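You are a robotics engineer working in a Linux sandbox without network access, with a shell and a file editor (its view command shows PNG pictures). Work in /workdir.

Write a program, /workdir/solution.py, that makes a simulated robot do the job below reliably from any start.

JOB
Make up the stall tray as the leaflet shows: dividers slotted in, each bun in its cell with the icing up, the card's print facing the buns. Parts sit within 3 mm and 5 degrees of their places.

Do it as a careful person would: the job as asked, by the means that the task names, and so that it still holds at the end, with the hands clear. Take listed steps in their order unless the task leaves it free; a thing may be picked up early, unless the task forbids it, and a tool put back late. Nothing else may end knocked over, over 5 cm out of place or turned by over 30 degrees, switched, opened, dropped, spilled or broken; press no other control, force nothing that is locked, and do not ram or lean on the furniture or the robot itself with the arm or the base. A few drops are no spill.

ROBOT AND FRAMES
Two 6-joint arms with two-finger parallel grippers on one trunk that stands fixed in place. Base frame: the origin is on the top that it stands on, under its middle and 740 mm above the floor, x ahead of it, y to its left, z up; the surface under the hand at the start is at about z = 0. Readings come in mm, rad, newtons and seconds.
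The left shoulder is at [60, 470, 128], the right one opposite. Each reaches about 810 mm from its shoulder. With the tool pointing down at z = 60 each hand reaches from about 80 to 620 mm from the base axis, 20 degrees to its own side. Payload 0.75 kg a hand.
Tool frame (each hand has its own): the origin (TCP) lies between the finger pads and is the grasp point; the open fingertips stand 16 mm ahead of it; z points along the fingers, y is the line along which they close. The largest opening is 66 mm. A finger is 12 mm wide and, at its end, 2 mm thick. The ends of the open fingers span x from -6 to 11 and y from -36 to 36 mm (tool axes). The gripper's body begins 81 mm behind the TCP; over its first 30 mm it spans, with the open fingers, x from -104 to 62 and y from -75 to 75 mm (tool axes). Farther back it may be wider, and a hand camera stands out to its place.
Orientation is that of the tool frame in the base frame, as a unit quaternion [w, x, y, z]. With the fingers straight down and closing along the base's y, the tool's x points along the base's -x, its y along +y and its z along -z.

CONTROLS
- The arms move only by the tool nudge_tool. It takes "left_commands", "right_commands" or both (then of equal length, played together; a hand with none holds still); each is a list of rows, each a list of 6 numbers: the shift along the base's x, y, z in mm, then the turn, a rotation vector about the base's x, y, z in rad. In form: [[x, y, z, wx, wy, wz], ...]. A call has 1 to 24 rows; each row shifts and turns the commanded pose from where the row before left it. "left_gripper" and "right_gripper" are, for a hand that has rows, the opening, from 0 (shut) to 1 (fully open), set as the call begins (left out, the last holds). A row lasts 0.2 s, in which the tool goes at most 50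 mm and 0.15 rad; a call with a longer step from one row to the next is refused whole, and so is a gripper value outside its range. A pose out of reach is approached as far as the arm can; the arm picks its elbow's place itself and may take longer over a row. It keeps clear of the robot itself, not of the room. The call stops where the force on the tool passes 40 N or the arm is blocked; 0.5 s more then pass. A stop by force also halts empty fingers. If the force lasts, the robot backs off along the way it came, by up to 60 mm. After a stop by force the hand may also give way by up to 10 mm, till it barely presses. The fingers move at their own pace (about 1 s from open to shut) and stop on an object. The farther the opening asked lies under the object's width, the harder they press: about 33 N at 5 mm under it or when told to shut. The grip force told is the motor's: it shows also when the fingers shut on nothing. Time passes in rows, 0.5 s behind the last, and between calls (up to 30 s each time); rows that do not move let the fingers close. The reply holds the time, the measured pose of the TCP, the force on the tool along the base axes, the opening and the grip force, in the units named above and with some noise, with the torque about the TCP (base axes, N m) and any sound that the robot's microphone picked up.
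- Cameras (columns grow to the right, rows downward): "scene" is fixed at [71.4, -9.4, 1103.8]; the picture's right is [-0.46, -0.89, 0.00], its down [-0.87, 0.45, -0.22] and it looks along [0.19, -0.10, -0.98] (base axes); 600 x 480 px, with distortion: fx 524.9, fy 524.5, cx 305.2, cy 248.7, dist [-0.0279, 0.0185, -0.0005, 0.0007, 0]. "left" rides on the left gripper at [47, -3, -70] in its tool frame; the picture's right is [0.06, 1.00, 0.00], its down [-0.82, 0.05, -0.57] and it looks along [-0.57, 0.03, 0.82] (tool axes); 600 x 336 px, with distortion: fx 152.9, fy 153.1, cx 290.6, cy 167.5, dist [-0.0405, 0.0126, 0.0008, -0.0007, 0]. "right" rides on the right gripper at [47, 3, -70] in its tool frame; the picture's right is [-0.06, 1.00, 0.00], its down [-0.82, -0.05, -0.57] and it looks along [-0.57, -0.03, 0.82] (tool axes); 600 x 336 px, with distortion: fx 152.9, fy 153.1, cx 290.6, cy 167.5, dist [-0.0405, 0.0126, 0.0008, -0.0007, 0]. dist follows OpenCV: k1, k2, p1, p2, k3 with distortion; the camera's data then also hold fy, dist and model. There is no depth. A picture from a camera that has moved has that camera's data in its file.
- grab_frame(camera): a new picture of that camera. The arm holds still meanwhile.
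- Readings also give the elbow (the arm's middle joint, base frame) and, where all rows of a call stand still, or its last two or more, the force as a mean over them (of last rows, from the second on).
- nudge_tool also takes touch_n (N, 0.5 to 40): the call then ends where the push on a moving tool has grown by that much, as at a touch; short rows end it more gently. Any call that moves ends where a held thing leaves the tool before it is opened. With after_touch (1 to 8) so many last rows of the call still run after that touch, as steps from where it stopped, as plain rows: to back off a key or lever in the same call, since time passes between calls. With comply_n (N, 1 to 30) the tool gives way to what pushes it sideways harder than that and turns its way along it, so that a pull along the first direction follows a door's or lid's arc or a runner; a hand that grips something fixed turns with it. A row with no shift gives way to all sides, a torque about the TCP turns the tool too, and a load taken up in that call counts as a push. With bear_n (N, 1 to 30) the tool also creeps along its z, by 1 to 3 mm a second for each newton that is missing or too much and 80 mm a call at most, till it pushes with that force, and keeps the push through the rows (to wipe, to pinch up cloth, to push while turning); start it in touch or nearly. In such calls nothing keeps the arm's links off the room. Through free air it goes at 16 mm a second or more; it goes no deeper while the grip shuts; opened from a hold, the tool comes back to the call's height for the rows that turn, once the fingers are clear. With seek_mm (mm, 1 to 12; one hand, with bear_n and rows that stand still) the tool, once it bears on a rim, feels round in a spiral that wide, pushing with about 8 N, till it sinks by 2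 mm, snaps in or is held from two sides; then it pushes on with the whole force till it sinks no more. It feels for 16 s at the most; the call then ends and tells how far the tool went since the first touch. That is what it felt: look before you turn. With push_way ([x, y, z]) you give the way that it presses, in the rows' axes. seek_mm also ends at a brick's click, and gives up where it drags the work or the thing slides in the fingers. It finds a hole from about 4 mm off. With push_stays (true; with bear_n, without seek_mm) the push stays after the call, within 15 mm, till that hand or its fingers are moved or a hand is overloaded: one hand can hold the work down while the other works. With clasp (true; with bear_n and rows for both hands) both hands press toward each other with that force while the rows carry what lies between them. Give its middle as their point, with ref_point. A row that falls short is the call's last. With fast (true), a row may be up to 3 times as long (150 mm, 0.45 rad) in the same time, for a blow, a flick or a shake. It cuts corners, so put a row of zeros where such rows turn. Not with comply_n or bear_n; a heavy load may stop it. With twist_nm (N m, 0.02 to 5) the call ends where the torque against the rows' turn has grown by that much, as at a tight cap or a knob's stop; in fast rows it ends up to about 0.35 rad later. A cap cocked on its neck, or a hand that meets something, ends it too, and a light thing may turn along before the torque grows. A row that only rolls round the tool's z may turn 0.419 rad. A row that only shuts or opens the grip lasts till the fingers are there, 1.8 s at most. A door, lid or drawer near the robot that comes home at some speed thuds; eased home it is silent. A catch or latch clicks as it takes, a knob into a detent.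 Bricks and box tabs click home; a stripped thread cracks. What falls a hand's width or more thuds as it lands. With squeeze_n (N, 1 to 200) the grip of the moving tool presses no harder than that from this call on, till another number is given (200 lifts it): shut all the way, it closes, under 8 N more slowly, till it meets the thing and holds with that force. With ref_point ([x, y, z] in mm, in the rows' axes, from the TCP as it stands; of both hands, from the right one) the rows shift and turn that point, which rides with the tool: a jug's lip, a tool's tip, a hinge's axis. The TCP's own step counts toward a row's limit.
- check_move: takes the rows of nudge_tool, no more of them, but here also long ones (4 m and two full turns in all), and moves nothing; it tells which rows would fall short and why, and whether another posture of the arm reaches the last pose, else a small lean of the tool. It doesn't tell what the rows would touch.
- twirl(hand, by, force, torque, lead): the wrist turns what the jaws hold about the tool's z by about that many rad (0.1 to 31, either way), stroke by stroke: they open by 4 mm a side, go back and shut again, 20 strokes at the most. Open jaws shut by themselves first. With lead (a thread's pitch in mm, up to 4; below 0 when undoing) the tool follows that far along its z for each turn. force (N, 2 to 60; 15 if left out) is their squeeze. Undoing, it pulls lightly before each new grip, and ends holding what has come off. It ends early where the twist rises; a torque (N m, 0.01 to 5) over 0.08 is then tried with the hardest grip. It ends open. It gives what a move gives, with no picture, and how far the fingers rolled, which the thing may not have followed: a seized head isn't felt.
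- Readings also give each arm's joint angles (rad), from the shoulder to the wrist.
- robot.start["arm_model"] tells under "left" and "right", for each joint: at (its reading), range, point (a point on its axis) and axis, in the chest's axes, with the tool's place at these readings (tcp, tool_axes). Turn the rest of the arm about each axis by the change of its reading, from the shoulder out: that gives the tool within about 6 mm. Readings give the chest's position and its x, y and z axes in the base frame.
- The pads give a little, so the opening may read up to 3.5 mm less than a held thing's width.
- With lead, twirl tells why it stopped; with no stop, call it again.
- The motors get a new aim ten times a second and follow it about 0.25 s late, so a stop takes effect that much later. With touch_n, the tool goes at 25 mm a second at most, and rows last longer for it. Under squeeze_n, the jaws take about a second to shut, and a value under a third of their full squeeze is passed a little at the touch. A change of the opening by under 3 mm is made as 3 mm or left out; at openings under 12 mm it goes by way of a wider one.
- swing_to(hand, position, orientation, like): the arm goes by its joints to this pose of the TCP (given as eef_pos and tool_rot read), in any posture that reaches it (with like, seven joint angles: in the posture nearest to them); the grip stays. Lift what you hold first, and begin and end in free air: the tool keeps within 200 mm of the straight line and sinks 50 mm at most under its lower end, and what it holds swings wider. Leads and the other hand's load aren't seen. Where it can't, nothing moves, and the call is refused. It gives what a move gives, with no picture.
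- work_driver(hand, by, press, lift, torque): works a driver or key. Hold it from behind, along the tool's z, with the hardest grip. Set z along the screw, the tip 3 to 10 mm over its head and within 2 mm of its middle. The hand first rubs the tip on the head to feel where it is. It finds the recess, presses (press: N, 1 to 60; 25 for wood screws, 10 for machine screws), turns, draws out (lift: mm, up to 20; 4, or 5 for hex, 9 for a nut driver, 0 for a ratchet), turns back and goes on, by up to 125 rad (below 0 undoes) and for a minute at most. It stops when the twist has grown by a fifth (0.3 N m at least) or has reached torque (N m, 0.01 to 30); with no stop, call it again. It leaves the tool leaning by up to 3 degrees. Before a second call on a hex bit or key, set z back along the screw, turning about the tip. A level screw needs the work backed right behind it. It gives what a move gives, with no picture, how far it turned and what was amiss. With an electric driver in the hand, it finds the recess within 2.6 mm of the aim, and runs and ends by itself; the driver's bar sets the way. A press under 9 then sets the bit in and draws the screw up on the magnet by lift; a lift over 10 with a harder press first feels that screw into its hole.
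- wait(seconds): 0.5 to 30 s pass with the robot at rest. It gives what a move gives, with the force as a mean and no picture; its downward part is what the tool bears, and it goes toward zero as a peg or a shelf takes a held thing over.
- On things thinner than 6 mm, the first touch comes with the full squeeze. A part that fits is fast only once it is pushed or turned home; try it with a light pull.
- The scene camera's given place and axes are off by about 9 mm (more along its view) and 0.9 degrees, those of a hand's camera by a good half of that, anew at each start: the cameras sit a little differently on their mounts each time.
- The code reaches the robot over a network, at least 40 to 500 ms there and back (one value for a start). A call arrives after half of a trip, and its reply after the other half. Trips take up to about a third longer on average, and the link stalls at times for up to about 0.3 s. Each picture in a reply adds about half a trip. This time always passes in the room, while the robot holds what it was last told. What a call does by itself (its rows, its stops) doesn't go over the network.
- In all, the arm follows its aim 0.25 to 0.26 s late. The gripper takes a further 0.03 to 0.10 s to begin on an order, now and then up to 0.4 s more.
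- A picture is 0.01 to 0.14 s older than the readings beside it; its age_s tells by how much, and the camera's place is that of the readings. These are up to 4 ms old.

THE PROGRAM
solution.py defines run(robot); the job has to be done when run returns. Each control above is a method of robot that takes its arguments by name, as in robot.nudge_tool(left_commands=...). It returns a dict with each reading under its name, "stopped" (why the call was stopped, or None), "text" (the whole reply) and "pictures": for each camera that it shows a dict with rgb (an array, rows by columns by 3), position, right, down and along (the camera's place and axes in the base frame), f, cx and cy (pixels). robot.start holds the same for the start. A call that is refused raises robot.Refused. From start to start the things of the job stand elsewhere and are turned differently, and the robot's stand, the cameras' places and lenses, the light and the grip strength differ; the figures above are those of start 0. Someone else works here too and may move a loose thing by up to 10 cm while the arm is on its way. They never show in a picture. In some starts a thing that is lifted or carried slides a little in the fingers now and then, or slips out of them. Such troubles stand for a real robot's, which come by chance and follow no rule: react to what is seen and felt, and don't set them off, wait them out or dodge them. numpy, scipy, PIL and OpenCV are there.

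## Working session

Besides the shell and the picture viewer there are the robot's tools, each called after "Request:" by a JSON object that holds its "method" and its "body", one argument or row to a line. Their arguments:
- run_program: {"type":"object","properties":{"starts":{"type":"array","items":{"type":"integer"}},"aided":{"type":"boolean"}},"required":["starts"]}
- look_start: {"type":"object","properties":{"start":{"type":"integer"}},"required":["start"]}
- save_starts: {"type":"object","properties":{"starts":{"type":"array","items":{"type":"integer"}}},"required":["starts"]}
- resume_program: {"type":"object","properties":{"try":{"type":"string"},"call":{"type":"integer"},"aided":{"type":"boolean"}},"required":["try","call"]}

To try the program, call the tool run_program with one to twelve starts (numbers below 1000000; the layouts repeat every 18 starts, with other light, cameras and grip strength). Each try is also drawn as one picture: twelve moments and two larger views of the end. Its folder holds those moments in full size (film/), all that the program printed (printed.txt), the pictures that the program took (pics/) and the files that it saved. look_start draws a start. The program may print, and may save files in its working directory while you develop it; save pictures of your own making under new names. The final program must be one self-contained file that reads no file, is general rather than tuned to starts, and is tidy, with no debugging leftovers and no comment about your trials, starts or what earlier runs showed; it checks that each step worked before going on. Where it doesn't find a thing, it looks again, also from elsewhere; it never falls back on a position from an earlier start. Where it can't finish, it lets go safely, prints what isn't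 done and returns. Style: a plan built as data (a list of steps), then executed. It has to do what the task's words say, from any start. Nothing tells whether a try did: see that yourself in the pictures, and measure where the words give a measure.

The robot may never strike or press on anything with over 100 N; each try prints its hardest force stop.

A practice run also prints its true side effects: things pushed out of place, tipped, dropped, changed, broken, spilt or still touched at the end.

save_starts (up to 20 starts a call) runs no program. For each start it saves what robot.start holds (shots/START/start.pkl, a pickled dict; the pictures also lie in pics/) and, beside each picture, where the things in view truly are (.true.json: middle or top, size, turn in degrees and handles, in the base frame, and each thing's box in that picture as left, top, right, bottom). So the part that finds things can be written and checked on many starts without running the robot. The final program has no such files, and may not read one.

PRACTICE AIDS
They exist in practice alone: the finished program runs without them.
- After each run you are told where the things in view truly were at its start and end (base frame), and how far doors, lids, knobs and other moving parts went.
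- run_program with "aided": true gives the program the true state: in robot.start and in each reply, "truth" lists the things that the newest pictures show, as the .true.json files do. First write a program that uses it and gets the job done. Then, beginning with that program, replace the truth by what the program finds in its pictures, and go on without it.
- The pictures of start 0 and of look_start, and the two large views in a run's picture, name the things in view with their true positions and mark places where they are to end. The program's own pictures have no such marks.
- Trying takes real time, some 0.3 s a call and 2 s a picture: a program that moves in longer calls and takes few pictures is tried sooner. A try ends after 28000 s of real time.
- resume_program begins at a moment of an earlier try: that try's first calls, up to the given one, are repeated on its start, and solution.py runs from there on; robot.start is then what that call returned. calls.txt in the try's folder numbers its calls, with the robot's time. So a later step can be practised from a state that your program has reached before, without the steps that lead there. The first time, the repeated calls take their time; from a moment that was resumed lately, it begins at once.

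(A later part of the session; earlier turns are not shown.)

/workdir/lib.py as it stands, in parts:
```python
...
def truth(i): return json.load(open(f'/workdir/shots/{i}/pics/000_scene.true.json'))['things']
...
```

```bash
cd /workdir; cat src/e_bench.py src/f_motion.py
```

```text
# ---------------------------------------------------------------- what stands where

POLE = Solid([(-50, 50, -50, 50, 0, 90), (-100, 25, -25, 25, 0, 600)], [], [TABLE_COLOUR] * 6)
PLINTH = Solid([(-200, 105, -105, 105, 0, 22), (-70, 70, -70, 70, 0, 170)], [], [TABLE_COLOUR] * 6)
BOARD = Solid([(-4, 170, -214, 214, -12, 302)], [], [TABLE_COLOUR] * 6)
BALL = np.array([[x, y, z] for x in (-1, 0, 1) for y in (-1, 0, 1) for z in (-1, 0, 1)], float)


class Part:
    """A loose thing: what it is on (table, stand, tray or a hand) and its pose there."""

    def __init__(self, name, shape, on, at):
        self.name, self.shape, self.on, self.at, self.doubt = name, shape, on, at, None
        self.hull = shape.skin[::37] if isinstance(shape, Dome) else box_points(shape.bounds.T, 12)


class Bench:
    """The robot's picture of the work table, kept up from its cameras."""

    def __init__(self, robot):
        self.robot, self.arms = robot, {side: Arm(robot, side) for side in MOUNTS}
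        self.belief, self.found, self.leaflets = Belief(self.arms), set(), []
        self.parts = [Part("long divider", LONG, "stand", flat(0, 60, 6)), Part("card", CARD, "stand", flat(90, -19.5, 6))]
        self.parts += [Part("short divider", SHORT, "stand", flat(-70, y, 6)) for y in (20, -20, -60)]

    def frame(self, name):
        if name in self.arms:
            return self.belief.tool(self.arms[name])
        return np.eye(4) if name == "table" else self.belief.place(name)

    def where(self, part):
        return self.frame(part.on) @ part.at

    def on(self, name):
        return [part for part in self.parts if part.on == name]

    def bodies(self, but=()):
        """The kit as placed shapes, but for the given parts and all that is on the given carriers."""
        fixtures = [(shape, self.frame(name)) for name, shape in (("tray", TRAY), ("stand", STAND))
                    if name in self.found and name not in but]
        return fixtures + [(part.shape, self.where(part)) for part in self.parts
                           if part not in but and part.on not in but and (part.on != "stand" or "stand" in self.found)]

    def limbs(self, arm):
        """Sets of points whose hulls cover the arm."""
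        elbow, wrist, _ = arm.links(arm.q)
        joints, tool = [arm.shoulder * [1, 1, 0], arm.shoulder, elbow[:3, 3], wrist[:3, 3]], self.frame(arm.side)
        return ([np.vstack([a + 55 * unit(BALL), b + 55 * unit(BALL)]) for a, b in zip(joints[:-1], joints[1:])]
                + [apply(tool, HOUSING), apply(tool, finger_points(arm.opening))])

    def look(self, camera):
        view = View(camera, self.robot.grab_frame(camera=camera)["pictures"][camera])
        if camera in self.arms:
            self.arms[camera].q = self.arms[camera].inverse(view.told @ inv(MOUNTS[camera]))
        self.mask(view)
        return view

    def mask(self, view):
        view.free[:] = 1
        back = inv(self.belief.eye(view))
        for arm in self.arms.values():
            if arm.side == view.camera:
                for hull in Fingers(arm.opening).hulls:
                    view.hide(apply(inv(arm.mount), hull), 2)
            else:
                for limb in self.limbs(arm):
                    view.hide(apply(back, limb), 3)

    def find_fingers(self, view):
        """Learns how the camera sits on its hand from the fingers in its picture; tells whether they were found."""
        arm, told = self.arms[view.camera], inv(MOUNTS[view.camera])
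        view.free[:], carry = 1, adjoint(inv(told))
        doubt, fingers = carry @ spread(3, 3, 6, *[0.35 * DEG] * 3) @ carry.T, Fingers(arm.opening)
        fit = max((Fit(view, fingers, told, doubt, (), WIDE, pose((x, 0, z)) @ told)
                   for x in (-6, -2, 2, 6) for z in (-12, -6, 0, 6, 12)), key=lambda fit: fit.score)
        if fit.score > 0.66:
            arm.mount = inv(fit.T)
        self.mask(view)
        return fit.score > 0.66

    def fixture(self, name):
        riders = [(part.shape, part.at) for part in self.on(name)]
        return Group([(TRAY, np.eye(4))], riders) if name == "tray" else Group([(STAND, np.eye(4)), *riders])

    def others(self, view, but):
        back = inv(self.belief.eye(view))
        return [(shape, back @ T) for shape, T in self.bodies(but)]

    def sight(self, view, name):
        """The pose of the tray or stand as the picture has it, or None where it is not seen near its place."""
        fit = best_fit(view, self.fixture(name), *self.belief.expect(view, name), self.others(view, [name]))
        return self.belief.learn(view, name, fit) if fit.score > 0.5 and fit.count > 120 else None

    def search(self, view, name):
        """Looks for the tray or stand all over the picture; tells whether it was found."""
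        eye, fits = self.belief.eye(view), []
        for spot in TopView(view, eye, 18).fixtures():
            rivals = {(other, turn): Fit(view, self.fixture(other), inv(eye) @ spot @ flat(0, 0, 0, turn) @ flat(0, y),
                                         spread(12, 12, 8, 0.04, 0.04, 0.06))
                      for other, y in (("tray", -8), ("stand", 0)) for turn in (0, np.pi)}
            first, second = sorted(rivals, key=lambda key: -rivals[key].score)[:2]
            if first[0] == name and rivals[first].score > max(0.55, rivals[second].score + 0.04):
                fits.append(rivals[first])
        fits = [fit for fit in fits if fit.count > 120]
        if fits:
            self.belief.put(name, eye @ max(fits, key=lambda fit: fit.score).T)
            self.found.add(name)
        return bool(fits) and self.sight(view, name) is not None

    def find_leaflets(self, view):
        eye = self.belief.eye(view)
        for foot in TopView(view, eye, 0).leaflets():
            guess = inv(eye) @ foot @ LEAFLET_LEAN
            fit = best_fit(view, LEAFLET, guess, spread(10, 25, 5, 0.005, 0.01, 0.03), self.others(view, []))
            if fit.score > 0.7 and fit.count > 120:
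                T = eye @ fit.T
                self.leaflets = [old for old in self.leaflets if np.linalg.norm(gap(old, T)[:3]) > 250] + [T]

    def clearance(self, P, but=()):
        """Distance of points from the table and all that stands on it."""
        fixed = [(POLE, np.eye(4))] + [(PLINTH, flat(*arm.shoulder[:2])) for arm in self.arms.values()]
        room = P[:, 2].copy()
        for shape, T in self.bodies(but) + fixed + [(BOARD, T) for T in self.leaflets]:
            Q = apply(inv(T), P)
            rough = box_distance(Q, *shape.bounds)
            near = rough < 15
            rough[near] = shape.distance(Q[near])
            room = np.minimum(room, rough)
        return room

    def flesh(self, arm, q, opening, load):
        """Points on the forearm, the hand and its load, and how far the arm reaches out around each."""
        hand = np.vstack([HOUSING, finger_points(opening), *load])
        forearm = np.linspace(*[T[:3, 3] for T in arm.links(q)[:2]], 8)
        girth = np.r_[np.full(8, 45), np.full(len(HOUSING), 8), np.zeros(len(hand) - len(HOUSING))]
        return np.vstack([forearm, apply(self.belief.tool(arm, q), hand)]), girth

    def room(self, arm, postures, opening, load=(), but=()):
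        """How much room the arm and its load (sets of points in the tool frame) have in each of the postures."""
        points, girths = zip(*(self.flesh(arm, q, opening, load) for q in postures))
        room = self.clearance(np.vstack(points), [*but, *self.arms])
        return (room.reshape(len(postures), -1) - girths[0]).min(1)

    def apart(self, arm, postures, opening, other, other_q, other_opening, load=()):
        """How much room the arm has in each of the postures beside the other arm."""
        P, girth = self.flesh(other, other_q, other_opening, ())
        tree, room = spatial.cKDTree(P), []
        for q in postures:
            Q, own = self.flesh(arm, q, opening, load)
            distance, nearest = tree.query(Q, distance_upper_bound=130)
            room.append((np.minimum(distance, 130) - own - np.r_[girth, 0][nearest]).min())
        return np.array(room)


# ---------------------------------------------------------------- getting about

BRISK, STEADY, GENTLE = 40.0, 14.0, 5.0
MARGIN = 20.0


def within(q, spare=0.0):
    return bool(np.all((q > LOWEST + spare) & (q < HIGHEST - spare)))


def raised(T, height):
    return moved(T, height * EZ)


class Mover(Bench):
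    """Moves the hands about the bench, in true poses."""

    def other(self, arm):
        return next(other for other in self.arms.values() if other is not arm)

    def load(self, arm):
        return [apply(part.at, part.hull) for part in self.on(arm.side)]

    def strain(self, arm, T, opening, but=(), above=45.0):
        """How awkward it is to bring the tool down to T: infinite where it is out of reach or there is no room."""
        postures = [self.belief.joints(arm, raised(T, height)) for height in (0, above)]
        if not all(within(q, 0.04) for q in postures):
            return np.inf
        room, q = self.room(arm, postures, opening, (), but).min(), postures[1]
        if room < 0:
            return np.inf
        return max(6 - room, 0) / 4 + 4 * max(0.9 - q[2], 0) + 4 * max(q[2] - 2.6, 0) + abs(q[3]) + 0.05 * abs(q[5])

    def route(self, arm, goal, opening):
        """The corners of a short way with room all along, out of a web of postures above and nearer the shoulder."""
        start, load, other = arm.q, self.load(arm), self.other(arm)

        def room(postures):
            return np.minimum(self.room(arm, postures, opening, load),
                              self.apart(arm, postures, opening, other, other.q, other.opening, load))

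        def distance(a, b):
            return np.linalg.norm((a - b) * [400, 400, 400, 150, 200, 150], axis=-1)

        def clear(postures):
            need = np.min([slack + 0.2 * distance(postures, q) for q, slack in zip((start, goal), ends)], 0)
            return room(postures) > np.minimum(need, MARGIN) - 2

        def passable(a, b):
            return clear(np.linspace(a, b, int(distance(a, b) / 25) + 3)[1:-1]).all()

        ends, nodes = room([start, goal]), []
        if passable(start, goal):
            return np.array([start, goal])
        for swing, roll in np.ndindex(3, 3):
            T = arm.forward(start + (goal - start) * np.r_[[swing] * 5, roll] / 2)
            outward = unit((T[:3, 3] - arm.shoulder) * [1, 1, 0])
            nodes += [arm.inverse(moved(T, lift * EZ - pull * outward))
                      for lift in (0, 25, 55, 100, 180) for pull in (0, 70, 160)]
        nodes = np.array([q for q in nodes if within(q)] + [start])
        nodes = np.vstack([start, goal, nodes[clear(nodes)]])
        cost, passed = distance(nodes[:, None], nodes[None]) + 30, set()
        cost[0, 1] = cost[1, 0] = 0
        for _ in range(250):
            before = csgraph.dijkstra(cost, indices=1, return_predecessors=True)[1]
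            if before[0] < 0:
                break
            way = [0]
            while way[-1] != 1:
                way.append(before[way[-1]])
            for a, b in zip(way[:-1], way[1:]):
                if (a, b) not in passed and not passable(nodes[a], nodes[b]):
                    cost[a, b] = cost[b, a] = 0
                    break
                passed.add((a, b))
            else:
                return nodes[way]
        raise Trouble(f"the {arm.side} arm finds no free way")

    def travel(self, arm, T, opening=None):
        """Takes the tool to T round all that is known to stand about; an empty hand goes to the opening meanwhile."""
        goal = self.belief.joints(arm, T)
        if not within(goal):
            raise Trouble(f"the {arm.side} arm does not reach there")
        options = {} if opening is None else {arm.side + "_gripper": opening / FULL_OPENING}
        arm.reach(paced(arm, self.route(arm, goal, max(arm.opening, opening or 0)), BRISK), **options)

    def line(self, arm, T, speed):
        """Joint rows that take the tool straight to T."""
        here = self.frame(arm.side)
        step = gap(T, here)
        shares = np.linspace(0, 1, int(np.linalg.norm(step[:3]) / 20) + 2)[1:]
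        corners = np.array([arm.q, *(self.belief.joints(arm, moved(here, share * step)) for share in shares)])
        if not within(corners[-1], -0.06):
            raise Trouble(f"the {arm.side} arm does not reach there")
        return paced(arm, corners, speed)

    def glide(self, arm, T, speed=STEADY):
        arm.reach(self.line(arm, T, speed))

    def aside(self, arm, waist=0.0):
        """The pose in which an arm waits, folded and high; waist is its turn toward the middle."""
        heading = -waist * np.sign(arm.shoulder[1])
        return tool_pose(apply(flat(*arm.shoulder[:2], 0, heading), (190, 0, 290)), heading)

    def park(self, arm):
        if np.linalg.norm(gap(self.frame(arm.side), self.aside(arm))[:3]) > 60:
            self.travel(arm, self.aside(arm))

    def withdraw(self):
        """From wherever the arms are: up, in toward the shoulders and round to the sides."""
        for arm in self.arms.values():
            arm.take_charge()
            here, parked = arm.forward(arm.q), arm.inverse(self.aside(arm))
            up = arm.inverse(raised(here, np.clip(290 - here[2, 3], 0, 70)))
            corners = [arm.q, up if within(up, -0.15) else arm.q, np.r_[arm.q[0], parked[1:5], arm.q[5]], parked]
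            arm.reach(paced(arm, np.array(corners), BRISK))

    def overlook(self, arm, x, y, height=230.0):
        """A picture from a hand that stands high and back from a spot on the table and looks at it."""
        way = np.array([x, y, 0]) - arm.shoulder * [1, 1, 0]
        span = np.linalg.norm(way)
        for reach in np.arange(np.clip(span - 110, 190, 480), 180, -40):
            lean = np.clip(np.arctan2(span - reach + 50, height + 70) - 15 * DEG, -10 * DEG, 35 * DEG)
            T = tool_pose(arm.shoulder * [1, 1, 0] + reach * unit(way) + height * EZ, np.arctan2(way[1], way[0]), lean)
            q = self.belief.joints(arm, T)
            if within(q) and self.room(arm, [q], FULL_OPENING, self.load(arm))[0] > MARGIN:
                self.travel(arm, T)
                break
        return self.look(arm.side)

    def survey(self):
        """Finds the tray, the stand and the leaflets, and learns how cameras and arms are off."""
        def note(view):
            for name in ("tray", "stand"):
                self.sight(view, name) if name in self.found else self.search(view, name)

        self.withdraw()
        scene = self.look("scene")
        note(scene)
        self.find_leaflets(scene)
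        for arm in self.arms.values():
            side, fingers_found = np.sign(arm.shoulder[1]), False
            for x, y in ((340, 170), (260, 0), (400, 330), (380, -50)):
                view = self.overlook(arm, x, side * y)
                fingers_found = fingers_found or self.find_fingers(view)
                if fingers_found:
                    note(view)
                    if ("stand" if side > 0 else "tray") in self.found:
                        break
            if not fingers_found:
                raise Trouble(f"the {arm.side} camera does not show its fingers")
            self.park(arm)
        if len(self.found) < 2:
            raise Trouble("the tray or the stand was not found")
        self.find_leaflets(scene)
```

```bash
cd /workdir; cat src/g_plates.py dev_ins.py devlog.py lib.py build.sh t18.py
```

```text
# ---------------------------------------------------------------- dividers and card

TIP = np.array([3.0, 0.0, 16.0])
PLATE_OPENING = 24.0
# How deep the fingertips go over the top edge; where along the plate they hold it to set it in, so that an end or a
# notch lies under the camera; and where else they may hold it to hand it over.
HOLDS = {LONG: (13, (-40, 40), (-95, 95)), SHORT: (13, (-30,), (-61, 30, 61)), CARD: (18, (-14,), (-29, 14, 29))}
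GRIP_DOUBT = spread(1.5, 0.7, 1.5, 0.6 * DEG, 1.0 * DEG, 0.7 * DEG)
SLIDE_DOUBT = spread(1.0, 0.1, 0.5, 0.05 * DEG, 0.5 * DEG, 0.1 * DEG)


def plate_grips(shape):
    """Poses of the tool in a plate's frame, each with its cost and whether it serves to set the plate in."""
    depth, setting, passing = HOLDS[shape]
    for offset in setting + passing:
        for way in (1, -1):
            for lean in np.array([0, 10, -10, 20, -20, 30, -30, 40]) * DEG:
                G = tool_pose((way * offset, 0, shape.bounds[1, 2] - depth), np.arccos(way), lean) @ pose(-TIP)
                yield 2 * abs(lean) + 0.4 * (offset in passing), G, offset in setting


class PlateHandler(Mover):
    """Takes dividers and the card from the stand and slots them into the tray."""

    def plan_plate(self, part, seats):
        """The hand and grip to take the plate, those to set it in, the seat, and where the hands meet if they must."""
        here, grips, takes, sets = self.where(part), list(plate_grips(part.shape)), [], []
        if part.on in self.arms:
            takes, grips = [(0.0, self.arms[part.on], len(grips))], grips + [(0.0, inv(part.at), True)]
        for arm in self.arms.values():
            for i, (cost, G, setting) in enumerate(grips):
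                if part.on not in self.arms:
                    takes.append((cost + self.strain(arm, here @ G, PLATE_OPENING, [part]), arm, i))
                for seat in seats if setting else ():
                    sets.append((cost + self.strain(arm, self.frame("tray") @ seat @ G, 14, [part]), arm, i, seat))
        takes, sets = ([option for option in options if option[0] < np.inf] for options in (takes, sets))
        pairs = [(take[0] + put[0] + (0 if take[1] is put[1] else 3), take, put) for take in takes for put in sets
                 if take[1] is not put[1] or take[2] == put[2]]
        tried = 0
        for _, (_, giver, i), (_, setter, j, seat) in sorted(pairs, key=lambda pair: pair[0]):
            first, second = grips[i][1], grips[j][1]
            if giver is setter:
                return giver, first, setter, second, seat, None
            if tried < 30 and self.hands_fit(first, second):
                tried, meeting = tried + 1, self.meeting(part, giver, first, setter, second)
                if meeting is not None:
                    return giver, first, setter, second, seat, meeting
        raise Trouble(f"no grip takes the {part.name} to its place")

    @staticmethod
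    def hands_fit(first, second):
        tips = [finger_points(opening) for opening in (0, PLATE_OPENING, 1.5 * PLATE_OPENING)]
        a, b = (apply(G, np.vstack([HOUSING, *tips])) for G in (first, second))
        return spatial.cKDTree(a).query(b, distance_upper_bound=24)[0].min() > 24

    def meeting(self, part, giver, first, taker, second):
        """A pose of the plate, low over the table, at which both hands reach their grips with ease."""
        options = []
        for x, y, z in itertools.product((180, 250, 320), (-70, 0, 70), (60, 110)):
            for yaw in np.arange(0, 360, 30) * DEG:
                T = flat(x, y, z, yaw)
                a, b = self.belief.joints(giver, T @ first), self.belief.joints(taker, T @ second)
                if within(a, 0.15) and within(b, 0.15):
                    options.append((abs(a[3]) + abs(b[3]) - min(a[2], b[2], 1.2) + z / 100, T, a, b))
        for _, T, a, b in sorted(options, key=lambda option: option[0])[:25]:
            if (self.room(giver, [a], PLATE_OPENING, [apply(inv(first), part.hull)], [part])[0] > MARGIN
                    and self.room(taker, [b], PLATE_OPENING, (), [part])[0] > MARGIN
                    and self.apart(giver, [a], 5, taker, b, PLATE_OPENING)[0] > 8):
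                return T
        return None

    def spot_plate(self, view, part, near):
        """The pose of a plate that stands close to the pose near, or None where the picture does not show it there."""
        eye = self.belief.eye(view)
        fit = Fit(view, part.shape, inv(eye) @ near, spread(1.5, 1, 0.3, 0.3 * DEG, 0.1 * DEG, 0.6 * DEG),
                  self.others(view, [part]), NEAR)
        return eye @ fit.T if fit.score > 0.45 and fit.count > 25 else None

    def track(self, view, part):
        """Brings the pose of a plate in the fingers up to date."""
        arm = self.arms[part.on]
        guess, doubt = inv(arm.mount) @ part.at, part.doubt + SLIDE_DOUBT
        fit = Fit(view, part.shape, guess, doubt, self.others(view, [part]), NEAR)
        if fit.score < 0.45:
            raise Trouble(f"the {part.name} is not seen in the fingers")
        part.at, part.doubt = arm.mount @ fit.T, np.linalg.inv(np.linalg.inv(doubt) + fit.info)

    def pinch(self, arm, part, T):
        """Shuts the fingers on the plate, which is at T."""
        arm.set_opening(0, squeeze_n=200)
        thickness = np.ptp(part.shape.bounds[:, 1])
        if arm.opening > thickness + 2.5:
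            raise Trouble(f"the fingers did not shut on the {part.name}")
        at = inv(self.frame(arm.side)) @ T
        square = rot(np.cross(at[:3, 1], EY * np.sign(at[1, 1])))
        at = pose(TIP, square) @ pose(-TIP) @ at
        part.on, part.at, part.doubt = arm.side, moved(at, -EY * at[1, 3]), GRIP_DOUBT

    def take_plate(self, arm, part, G):
        self.park(self.other(arm))
        depth = HOLDS[part.shape][0]
        self.travel(arm, raised(self.where(part) @ G, depth + 45), PLATE_OPENING)
        for height in (depth + 10, 0):
            view = self.look(arm.side)
            stand = self.sight(view, "stand")
            T = None if stand is None else self.spot_plate(view, part, stand @ part.at)
            if T is None:
                raise Trouble(f"the {part.name} is not where it was")
            self.glide(arm, raised(T @ G, height), STEADY if height else GENTLE)
        self.pinch(arm, part, T)
        self.glide(arm, raised(self.frame(arm.side), 35), GENTLE)
        self.track(self.look(arm.side), part)

    def misfit(self, arm, part, tray, seat):
        """Where the ends of the held plate's lower edge are against their places, in the seat's axes."""
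        ends = np.outer(part.shape.bounds[:, 0], EX)
        return apply(inv(tray @ seat) @ self.where(part), ends) - ends

    def see_tray(self, arm, part):
        view = self.look(arm.side)
        self.track(view, part)
        tray = self.sight(view, "tray")
        if tray is None:
            raise Trouble("the tray is not where it was")
        return tray

def run(robot):
    b=PlateHandler(robot); b.survey()
    for part,seat in zip([b.parts[k] for k in(0,4,3,2,1)],[flat(0,0,6)]+[flat(x,0,6,np.pi/2) for x in(-72,0,72)]+[flat(0,83.5,10)]):
        arm,G,s,H,seat,M=b.plan_plate(part,[seat] if part.shape is CARD else[seat,seat@flat(0,0,0,np.pi)])
        b.take_plate(arm,part,G); rim=RIM-seat[2,3]
        print(part.name,'opening',arm.opening,'slip',untwist(inv(inv(G))@part.at)*[1,1,1,57,57,57])
        b.travel(arm,raised(b.frame('tray')@seat,rim+25)@inv(part.at))
        for k in range(5):
            tray=b.see_tray(arm,part); m=b.misfit(arm,part,tray,seat); print('   ',m[:,0].mean().round(2),m[:,1],m[:,2]-rim)
            if k and abs(m[:,1]).max()<.4 and abs(m[:,0]).max()<.4 or k==4: break
            b.glide(arm,raised(tray@seat,rim+5)@inv(part.at),GENTLE)
        arm.follow(b.line(arm,raised(tray@seat,-3)@inv(part.at),2.5))
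        m=b.misfit(arm,part,tray,seat); print('  down',m[:,0].mean().round(2),m[:,1],m[:,2],robot.last[arm.side+'_wrist_force'])
        b.belief.loosen('tray',2,.01)
        tray=b.see_tray(arm,part); m=b.misfit(arm,part,tray,seat); print('  seen',m[:,0].mean().round(2),m[:,1],m[:,2])
        if m[:,2].max()>4:
            for k in range(3):
                n=18; T0=tray@seat; rows=[]
                for t in range(n):
                    a=(1+.5*k)*min(1,(t+1)/4); rows.append(b.belief.joints(arm,T0@flat(a*np.sin(t*.9),a*np.sin(t*1.4),max(m[:,2].mean()-6-t,-4),a/part.shape.bounds[1,0]*np.sin(t*.55))@inv(part.at)))
                arm.follow(np.array(rows)); m=b.misfit(arm,part,tray,seat); print('  wig',m[:,0].mean().round(2),m[:,1],m[:,2])
                if m[:,2].mean()<3: break
            b.belief.loosen('tray',2,.01)
            tray=b.see_tray(arm,part); m=b.misfit(arm,part,tray,seat); print('  seen',m[:,0].mean().round(2),m[:,1],m[:,2])
        arm.set_opening(14); part.on,part.at='tray',seat
        b.glide(arm,raised(b.frame(arm.side),40)); v=b.look(arm.side); tray=b.sight(v,'tray'); T=b.spot_plate(v,part,tray@seat)
        print('  final',None if T is None else untwist(inv(tray@seat)@T)*[1,1,1,57,57,57])
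    b.park(arm)


# ======== dev logging
import pickle as _pickle, time as _time, traceback as _tb
np.set_printoptions(precision=2, suppress=True, linewidth=190)
class _Rec:
    def __init__(s, robot):
        s.r = robot; s.start = robot.start; s.Refused = robot.Refused; s.log = []; s.n = 0; s.t = 0; s.last = robot.start
        s.f = open('log.pkl', 'wb'); s.put('start', {}, robot.start)
    def put(s, m, k, r):
        r = dict(r); r['pictures'] = {c: dict(p, rgb=cv2.imencode('.png', p['rgb'])[1].tobytes()) for c, p in r.get('pictures', {}).items()}
        _pickle.dump((m, k, r), s.f); s.f.flush()
    def __getattr__(s, m):
        def call(**k):
            r = getattr(s.r, m)(**k); s.n += 1; s.t = r.get('time', s.t); s.put(m, k, r)
            if 'time' in r: s.last = r
            if 'truth' in r: s.truth = r['truth']
            if r.get('stopped') or 'sound' in r.get('text', '') or 'heard' in r.get('text', ''):
                print('  !! call', s.n, r.get('stopped'), [l for l in r['text'].split('\n') if not l.startswith(('left_', 'right_', 'chest', 'time'))])
            return r
        return call
_run = run
REC = None
def run(robot):
    global REC
    REC = _Rec(robot); t = _time.time()
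    try: _run(REC)
    finally: print('calls', REC.n, 'robot time', REC.t, 'real', round(_time.time() - t), 'cpu', round(_time.process_time()))
import glob,pickle,json,time,sys
for f in sorted(glob.glob('/workdir/src/*.py')): exec(compile(open(f).read(),f,'exec'))
from mont import mont
np.set_printoptions(precision=2,suppress=True,linewidth=190)
def start(i): return pickle.load(open(f'/workdir/shots/{i}/start.pkl','rb'))
def truth(i): return json.load(open(f'/workdir/shots/{i}/pics/000_scene.true.json'))['things']
class Dummy:
    def __init__(s,st): s.start=st
def draw(view,fits,s=2,gain=1.3,mask=True):
    im=np.clip(view.image[...,::-1]*gain,0,255)
    if mask: im[view.free==0]=im[view.free==0]*.7+[50,0,0]
    im=cv2.resize(im.astype(np.uint8),None,fx=s,fy=s,interpolation=cv2.INTER_CUBIC)
    for f in fits:
        if len(f.points)==0: continue
        uv=(view.project(apply(f.T,f.points))+.5)*s-.5
        for p,w in zip(uv,f.found): cv2.circle(im,(int(p[0]*8),int(p[1]*8)),6,(0,int(255*w),int(255*(1-w))),-1,cv2.LINE_AA,3)
    return im
def load(run):
    d=sorted(glob.glob(f'/workdir/runs/{run}'))[-1]; f=open(d+'/log.pkl','rb'); L=[]
    while True:
        try: m,k,r=pickle.load(f)
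        except (EOFError,pickle.UnpicklingError): return L
        for p in r['pictures'].values(): p['rgb']=cv2.imdecode(np.frombuffer(p['rgb'],np.uint8),1)
        L.append((m,k,r))
class Replay:
    def __init__(s,L): s.L=L; s.start=L[0][2]; s.i=0; s.Refused=type('Refused',(Exception,),{})
    def __getattr__(s,m):
        def call(**k):
            s.i+=1
            if s.i>=len(s.L): raise SystemExit('log ended')
            if s.L[s.i][0]!=m: raise SystemExit(f'diverged at {s.i}: {m} vs {s.L[s.i][0]}')
            return s.L[s.i][2]
        return call
def views(L,b):
    """steps through a log, keeping the bench's arms up"""
    for n,(m,k,r) in enumerate(L):
        if 'time' in r:
            for a in b.arms.values(): a.read(r)
        if m=='grab_frame':
            b.robot=type('R',(),{'grab_frame':staticmethod(lambda camera:r)}); yield n,b.look(k['camera'])
#!/bin/bash
# ./build.sh            -> final solution.py
# ./build.sh dev FILE.. -> solution.py with dev logging and FILEs appended
cd /workdir
cat src/*.py > solution.py
if [ "$1" = dev ]; then shift; cat "$@" devlog.py >> solution.py; fi
python3 -m py_compile solution.py && wc -l solution.py
from lib import *
def setup(i,cls):
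    b=cls(Dummy(start(i))); th={t['name']:t for t in truth(i)}; tr=th['wooden stall tray']; l=th['long divider']
    b.belief.put('tray',flat(*tr['centre'][:2],0,tr['yaw']*DEG)@flat(0,-8)); b.belief.put('stand',flat(*l['centre'][:2],0,l['yaw']*DEG)@flat(0,-60)); b.found={'tray','stand'}
    lf=th.get('leaflet'); foot={6:(556,-165),9:(500,-72),10:(523,-235)}.get(i) or (lf['centre'][0]-96,lf['centre'][1])
    b.leaflets=[flat(*foot)@LEAFLET_LEAN]
    b.parts+=[Part(t['name'].split()[0],BUNS[t['name'].split()[0]],'table',flat(*t['centre'])) for t in truth(i) if 'bun' in t['name'].split()]
    for a in b.arms.values(): a.q=a.inverse(b.aside(a))
    return b
def desc(G): return '%s%+d/%+d'%('+' if G[0,0]<0 else '-',apply(G,TIP)[0],round(np.degrees(np.arcsin(G[2,0]))*-1))
if __name__=='__main__':
  for i in range(18):
    b=setup(i,PlateHandler); o=[]; t=time.time()
    for part,seat in zip([b.parts[k] for k in(0,4,3,2,1)],[flat(0,0,6)]+[flat(x,0,6,np.pi/2) for x in(-72,0,72)]+[flat(0,83.5,10)]):
        try:
            g,G,s,H,seat,M=b.plan_plate(part,[seat] if part.shape is CARD else[seat,seat@flat(0,0,0,np.pi)])
            o.append(g.side[0]+desc(G)+('' if M is None else '>'+s.side[0]+desc(H)+'@%d,%d,%d,%d'%(*M[:3,3],yaw_of(M)/DEG)))
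        except Trouble as e: o.append('NONE')
        part.on,part.at='tray',seat
    print(i,'%.0fs'%(time.time()-t),'  '.join(o))
```

```bash
cd /workdir; ls runs; ls runs/009_start4; cat runs/009_start4/printed.txt; echo ------; cat runs/009_start0/printed.txt
```

```text
002_start5
003_start9
004_start9
005_start9
006_start9
007_start4
007_start7
008_start0
008_start1
008_start10
008_start11
008_start2
008_start3
008_start4
008_start5
008_start6
008_start7
008_start8
008_start9
009_start0
009_start4
calls.txt
film
film.png
log.pkl
pics
printed.txt
solution.py
long divider opening 4.2 slip [ 0.76 -0.31 -1.78 -0.67 -1.94  0.03]
    -2.69 [-0.17 -0.12] [36.46 22.34]
    -1.29 [-0.57 -1.48] [11.92  6.82]
    0.09 [1.15 0.16] [4.99 3.09]
    -0.72 [0.77 0.51] [3.82 3.85]
    -0.44 [0.13 1.52] [3.75 3.21]
  down -0.2 [-1.09  0.51] [3.93 2.26] [-1.6, 2.1, 2.7]
  seen -0.95 [-0.17  0.07] [5.   0.97]
  wig -1.84 [-1.26 -1.05] [3.91 1.47]
  seen -1.88 [-0.17 -0.43] [5.39 0.8 ]
  final [-0.79 -0.11  0.09 -0.21 -0.01 -0.03]
short divider opening 4.2 slip [ 0.4  -0.27  1.41 -0.91  0.17 -0.25]
    -1.45 [-1.27 -1.84] [26.65 26.33]
    -0.88 [0.5  1.27] [6.51 5.12]
    -0.89 [-0.26 -0.23] [3.2  3.62]
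    -1.42 [-0.33 -0.18] [3.93 5.35]
    -0.55 [ 0.12 -0.09] [5.65 3.91]
  down 0.3 [-0.74 -0.5 ] [2.07 2.59] [2.4, -1.2, 2.7]
  seen 0.72 [-0.71 -0.48] [2.38 0.61]
  final [ 1.1  -0.47  0.02  0.02  0.   -0.14]
short divider opening 4.2 slip [-0.46  0.11  0.59 -0.94 -0.15  0.22]
    0.46 [-1.05 -1.02] [25.56 24.2 ]
    -0.81 [-0.53 -0.53] [5.16 5.06]
    -0.83 [0.73 0.46] [4.11 3.76]
    -0.72 [0.44 0.09] [3.68 3.08]
    -0.88 [ 0.14 -0.15] [3.5 3.9]
  down 0.02 [0.1 0.4] [2.48 3.18] [-4.4, 6.1, -0.1]
  seen 0.58 [-0.62  0.02] [3.55 2.58]
  final [ 1.29 -0.28  0.01 -0.07  0.   -0.16]
short divider opening 4.2 slip [-0.51 -0.42 -0.9  -1.17 -0.47 -0.04]
    -1.99 [1.08 1.26] [26.81 26.36]
    -1.61 [0.72 0.72] [-0.57 -0.8 ]
    -1.9 [0.9  0.91] [ 0.9  -0.06]
    -0.89 [0.77 0.59] [ 0.21 -0.09]
    -0.79 [-0.33  0.08] [7.23 5.16]
  down -0.25 [ 0.07 -0.23] [2.3  2.38] [-10.7, 17.4, -1.4]
  seen 0.46 [-0.63 -0.16] [1.73 0.74]
  final [ 0.8   0.49  0.02 -0.02  0.   -0.01]
card opening 2.0 slip [ 0.96 -0.27  1.41 -0.01 -0.61 -0.33]
    -1.46 [-1.73 -1.19] [26.18 26.06]
    -0.26 [-1.77 -1.79] [5.85 6.12]
    -0.29 [0.17 0.19] [6.26 6.3 ]
  down 0.83 [2.84 3.18] [2.67 3.86] [0.4, -0.1, 2.1]
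  seen -10.76 [-0.21  1.42] [2.15 4.05]
  wig -0.6 [1.96 2.73] [1.31 2.17]
calls 123 robot time 222.2 real 270 cpu 25
Traceback (most recent call last):
  File "solution.py", line 1184, in run
    try: _run(REC)
         ~~~~^^^^^
  File "solution.py", line 1153, in run
    tray=b.see_tray(arm,part); m=b.misfit(arm,part,tray,seat); print('  seen',m[:,0].mean().round(2),m[:,1],m[:,2])
  File "solution.py", line 1124, in see_tray
    self.track(view, part)
    ~~~~~~~~~~^^^^^^^^^^^^
  File "solution.py", line 1088, in track
    raise Trouble(f"the {part.name} is not seen in the fingers")
<run_path>.Trouble: the card is not seen in the fingers
------
long divider opening 4.2 slip [-1.62  0.06 -1.24  0.03 -0.96 -0.07]
    -4.51 [-0.87  0.63] [22.02 22.54]
    0.83 [ 1.38 -0.4 ] [1.46 2.33]
    -0.19 [-0.11 -0.9 ] [0.11 0.44]
    0.79 [-1.9 -2.9] [3.29 4.36]
    -0.08 [-0.11 -1.01] [5.81 6.02]
  down -0.6 [4.05 2.26] [7.32 5.21] [0.2, -2.7, 5.2]
  seen -1.31 [4.18 0.29] [9.13 5.26]
  wig -1.09 [2.44 2.05] [6.61 3.38]
  wig -0.69 [0.39 0.97] [ 0.2  -1.74]
  seen 0.16 [0.85 0.05] [-2.61  0.65]
  final [ 0.43  0.29 -0.19 -0.05  0.03 -0.11]
short divider opening 4.2 slip [ 0.09 -0.04 -1.64  0.01 -0.65 -0.07]
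    -0.1 [-1.25 -0.29] [24.6  24.96]
    -1.13 [0.54 0.79] [3.38 4.21]
    -1.99 [-0.15  0.21] [4.47 3.57]
    0.29 [-0.94 -0.6 ] [4.27 4.84]
    0.11 [0.29 0.44] [3.64 3.88]
  down 0.93 [ 0.25 -0.32] [-1.82 -1.63] [0.0, -1.4, -0.3]
  seen 0.38 [ 0.3  -0.01] [-1.76 -0.96]
  final [ 0.33  0.54 -0.02 -0.02  0.   -0.06]
short divider opening 4.2 slip [-0.53 -0.02 -0.15  0.01 -0.96 -0.07]
    1.08 [0.56 0.06] [25.67 25.89]
    -0.26 [1.15 1.41] [4.99 5.89]
    -0.97 [0.44 0.73] [4.22 4.65]
    -0.83 [0.24 0.35] [4.31 4.57]
    0.09 [-1.09 -0.87] [5.47 6.04]
  down 0.96 [-0.45 -0.49] [-0.71  0.24] [1.0, -1.7, 2.7]
  seen 1.08 [0.58 0.17] [-0.53  0.11]
  final [ 0.78  0.33 -0.01 -0.01 -0.   -0.13]
short divider opening 4.2 slip [-0.32 -0.01 -0.24  0.   -0.51  0.03]
    0.86 [1.08 1.2 ] [26.57 28.06]
    -2.11 [-1.26 -1.31] [7.3  7.03]
    -0.46 [-0.81 -0.82] [3.74 4.15]
    -1.74 [-1.3  -1.32] [4.08 3.55]
    -0.35 [-0.58 -0.59] [4.03 4.06]
  down -0.48 [-1.25 -1.58] [-1.55 -1.69] [3.8, -5.5, 4.4]
  seen 0.73 [-0.3  -0.67] [-1.71 -0.88]
  final [ 0.02 -0.43 -0.06  0.01  0.01 -0.01]
card opening 1.8 slip [-0.99 -0.04  2.15 -0.06 -0.41  0.03]
    -2.58 [1.29 1.71] [22.2  21.63]
    0.58 [-1.18 -1.55] [7.04 7.27]
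    -0.41 [0.95 0.62] [3.38 3.38]
    0.66 [-1.23 -1.08] [6.71 6.91]
    -0.4 [-0.35 -0.39] [5.46 5.33]
  down -0.06 [-0.39 -0.48] [-1.46 -1.47] [-0.6, 1.1, -1.9]
  seen 0.4 [0.07 0.33] [-1.84 -1.85]
  final [-1.01 -0.67 -0.02  0.33 -0.   -0.13]
calls 132 robot time 255.9 real 292 cpu 25
```

View /workdir/runs/009_start4/film.png

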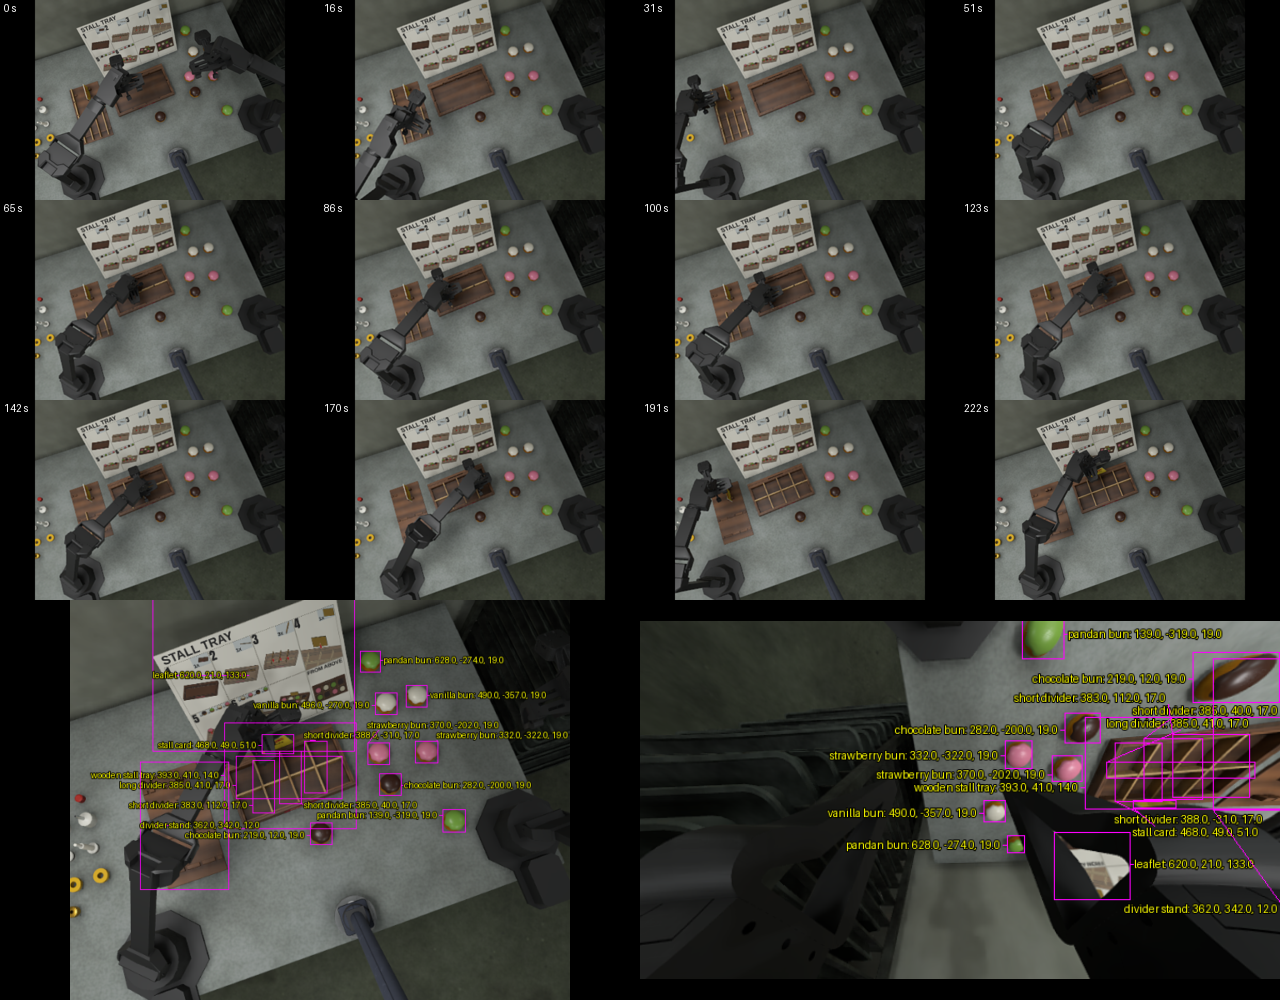

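```bash
cd /workdir; ls runs/009_start4/pics | grep png | tr '\n' ' '; cat mont.py; head -c 1500 runs/009_start4/calls.txt
```

```text
000_left.png 000_right.png 000_scene.png 006_scene.png 009_left.png 013_right.png 017_left.png 019_left.png 024_left.png 027_left.png 029_left.png 032_left.png 034_left.png 036_left.png 039_left.png 041_left.png 045_left.png 048_left.png 050_left.png 055_left.png 058_left.png 060_left.png 063_left.png 065_left.png 067_left.png 070_left.png 073_left.png 076_left.png 078_left.png 083_left.png 086_left.png 088_left.png 090_left.png 093_left.png 095_left.png 097_left.png 101_left.png 103_left.png 106_left.png 111_left.png 113_left.png 115_left.png 118_left.png 120_left.png 122_left.png 125_left.png 128_left.png 131_left.png 133_left.png 137_left.png 140_left.png 142_left.png 144_left.png 147_left.png 149_left.png import cv2,numpy as np,sys
def mont(ims,cols,out='v/a.png',s=1.0,gain=1.0):
    ims=[cv2.imread(i) if isinstance(i,str) else i for i in ims]
    ims=[cv2.resize(i,None,fx=s,fy=s,interpolation=cv2.INTER_CUBIC if s>=1 else cv2.INTER_AREA) for i in ims]
    h=max(i.shape[0] for i in ims); w=max(i.shape[1] for i in ims)
    rows=(len(ims)+cols-1)//cols
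    M=np.zeros((rows*h,cols*w,3),np.uint8)
    for k,i in enumerate(ims): M[k//cols*h:k//cols*h+i.shape[0],k%cols*w:k%cols*w+i.shape[1]]=i
    cv2.imwrite(out,np.clip(M*float(gain),0,255).astype(np.uint8))
if __name__=='__main__':
    mont(sys.argv[4:],int(sys.argv[1]),s=float(sys.argv[2]),gain=float(sys.argv[3]))
1 0.8 s swing_to
2 5.4 s nudge_tool
3 6.2 s swing_to
4 9.7 s nudge_tool
5 9.8 s grab_frame
6 15.6 s nudge_tool
7 15.7 s grab_frame
8 19.3 s nudge_tool
9 22.5 s nudge_tool
10 22.6 s grab_frame
11 26.6 s nudge_tool
12 30.5 s nudge_tool
13 30.6 s grab_frame
14 33.1 s nudge_tool
15 33.2 s grab_frame
16 36.1 s nudge_tool
17 37.3 s nudge_tool
18 40.5 s nudge_tool
19 40.6 s grab_frame
20 45.2 s nudge_tool
21 45.3 s grab_frame
22 48.2 s nudge_tool
23 48.3 s grab_frame
24 50.6 s nudge_tool
25 50.7 s grab_frame
26 53.0 s nudge_tool
27 53.0 s grab_frame
28 55.4 s nudge_tool
29 55.4 s grab_frame
30 59.7 s nudge_tool
31 59.8 s grab_frame
32 64.7 s nudge_tool
33 64.8 s grab_frame
34 65.9 s nudge_tool
35 68.3 s nudge_tool
36 68.3 s grab_frame
37 72.8 s nudge_tool
38 72.9 s grab_frame
39 75.4 s nudge_tool
40 75.5 s grab_frame
41 78.4 s nudge_tool
42 79.6 s nudge_tool
43 82.7 s nudge_tool
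44 82.8 s grab_frame
45 85.7 s nudge_tool
46 85.7 s grab_frame
47 88.6 s nudge_tool
48 88.7 s grab_frame
49 91.0 s nudge_tool
50 91.1 s grab_frame
51 93.4 s nudge_tool
52 93.5 s grab_frame
53 95.8 s nudge_tool
54 95.8 s grab_frame
55 100.1 s nudge_tool
56 100.2 s grab_frame
57 101.7 s nudge_tool
58 104.1 s nudge_tool
59 104.2 s grab_frame
60 107.5 s nudge_tool
61 107.5 s grab_frame
62 110.0 s nudge_tool
63 110.1 s grab_frame
64 115.6 s nudge_tool
65 116.8 s nudge_tool
66 119.9 s nudge_tool
67 120.0 s grab_frame
68 123.3 s nudge_tool
69 123.3 s grab_frame
70 126.1 s nudge_tool
71 126.1 s grab_frame
72 128.4 s
```

```bash
cd /workdir; python3 mont.py 2 1.3 1.5 runs/009_start4/pics/{137,140,142,144,147,149}_left.png
```

```text
(no output)
```

View /workdir/v/a.png

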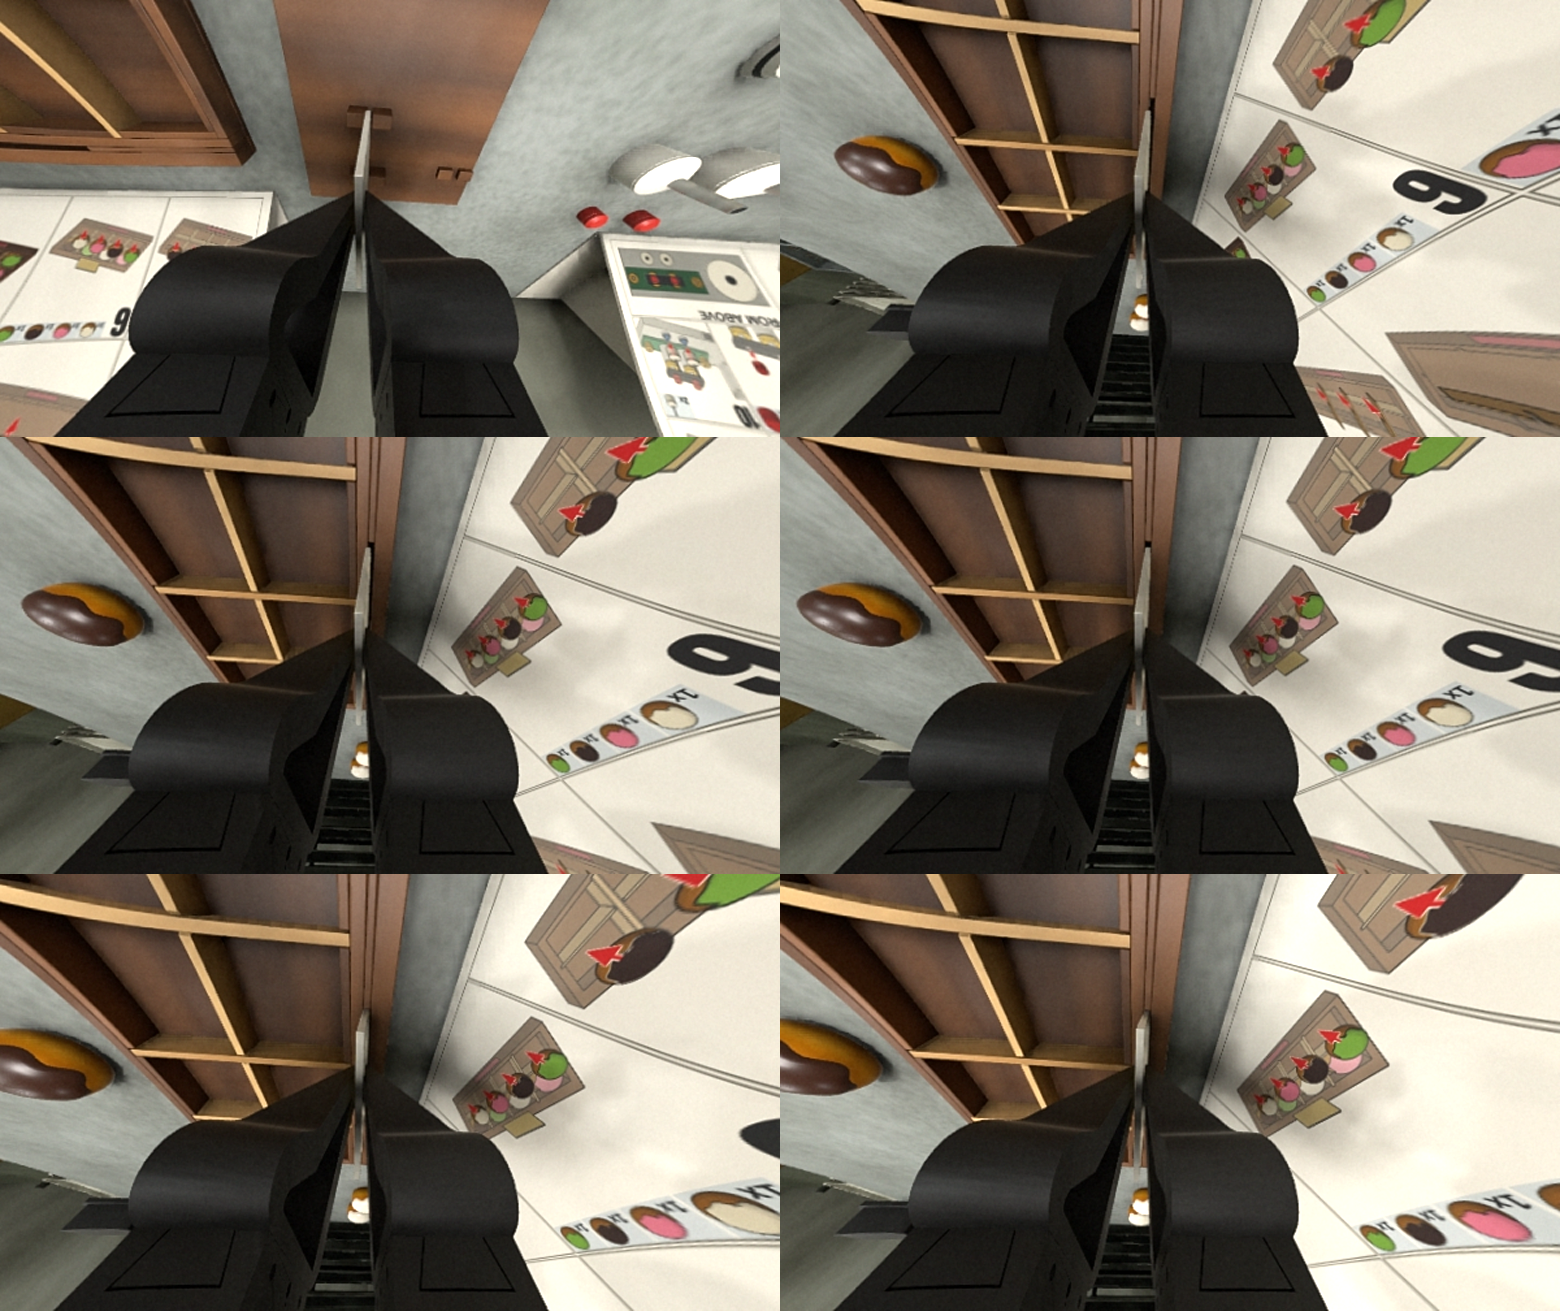

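```bash
cd /workdir; cat t17.py; python3 - <<'E'
from lib import *
s=set()
for i in range(18):
    for t in truth(i):
        if 'bun' in t['name'].split(): s.add(json.dumps({k:v for k,v in t.items() if k not in('centre','box','name','yaw')}))
print(s); print(truth(0)[:3]); print([sum('bun' in t['name'].split() for t in truth(i)) for i in range(18)])
E
```

```text
from lib import *
ims=[]
for i in range(12):
    L=load(f'008_start{i}'); b=Bench(Dummy(L[0][2])); out=[]; t=time.time()
    for k,(n,v) in enumerate(views(L,b)):
        if k in(1,2,4): continue
        o=v.camera[0]+':'
        if k: o+='F' if b.find_fingers(v) else '-'
        for nm in('tray','stand'):
            if nm in b.found: o+=nm[0] if b.sight(v,nm) is not None else '-'
            else: o+=nm[0].upper() if b.search(v,nm) else '?'
        if k==0:
            E=b.belief.eye(v); fs=list(b.find_leaflets(v)); lf=[(T[:2,3],'%.2f'%f.score,f.count,(E@f.T)[:3,3].round(),(rotvec((E@f.T)[:3,:3])/DEG).round()) for T,f in fs]
            ims.append(draw(v,[f for T,f in fs],1))
        out.append(o)
    th={t['name']:t for t in truth(i)}; tr=th['wooden stall tray']; l=th.get('leaflet')
    print(i,*out,(b.frame('tray')@flat(0,8))[:2,3]-tr['centre'][:2],round(wrap(yaw_of(b.frame('tray'))-tr['yaw']*DEG)/DEG,1),round(wrap(yaw_of(b.frame('stand'))-th['long divider']['yaw']*DEG)/DEG,1),'%.1fs'%(time.time()-t),l and np.subtract(l['centre'][:2],[96,0]),*lf)
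mont(ims,4,s=.8)
{'{"size": [56.0, 56.0, 38.0], "tilt": 0, "foot_top_z": [0.0, 38.0]}'}
[{'name': 'wooden stall tray', 'centre': [308.0, 5.0, 14.0], 'size': [307.0, 179.0, 28.0], 'yaw': -4.0, 'tilt': 0, 'foot_top_z': [0.0, 28.0], 'box': [198, 184, 328, 347]}, {'name': 'long divider', 'centre': [413.0, 321.0, 17.0], 'size': [292.0, 5.0, 22.0], 'yaw': 6.0, 'tilt': 0, 'foot_top_z': [6.0, 28.0], 'box': [75, 228, 142, 344]}, {'name': 'short divider', 'centre': [347.0, 274.0, 17.0], 'size': [148.0, 5.0, 22.0], 'yaw': 6.0, 'tilt': 0, 'foot_top_z': [6.0, 28.0], 'box': [121, 272, 155, 328]}]
[8, 8, 8, 8, 8, 8, 8, 8, 8, 8, 8, 8, 8, 8, 8, 8, 8, 8]
```

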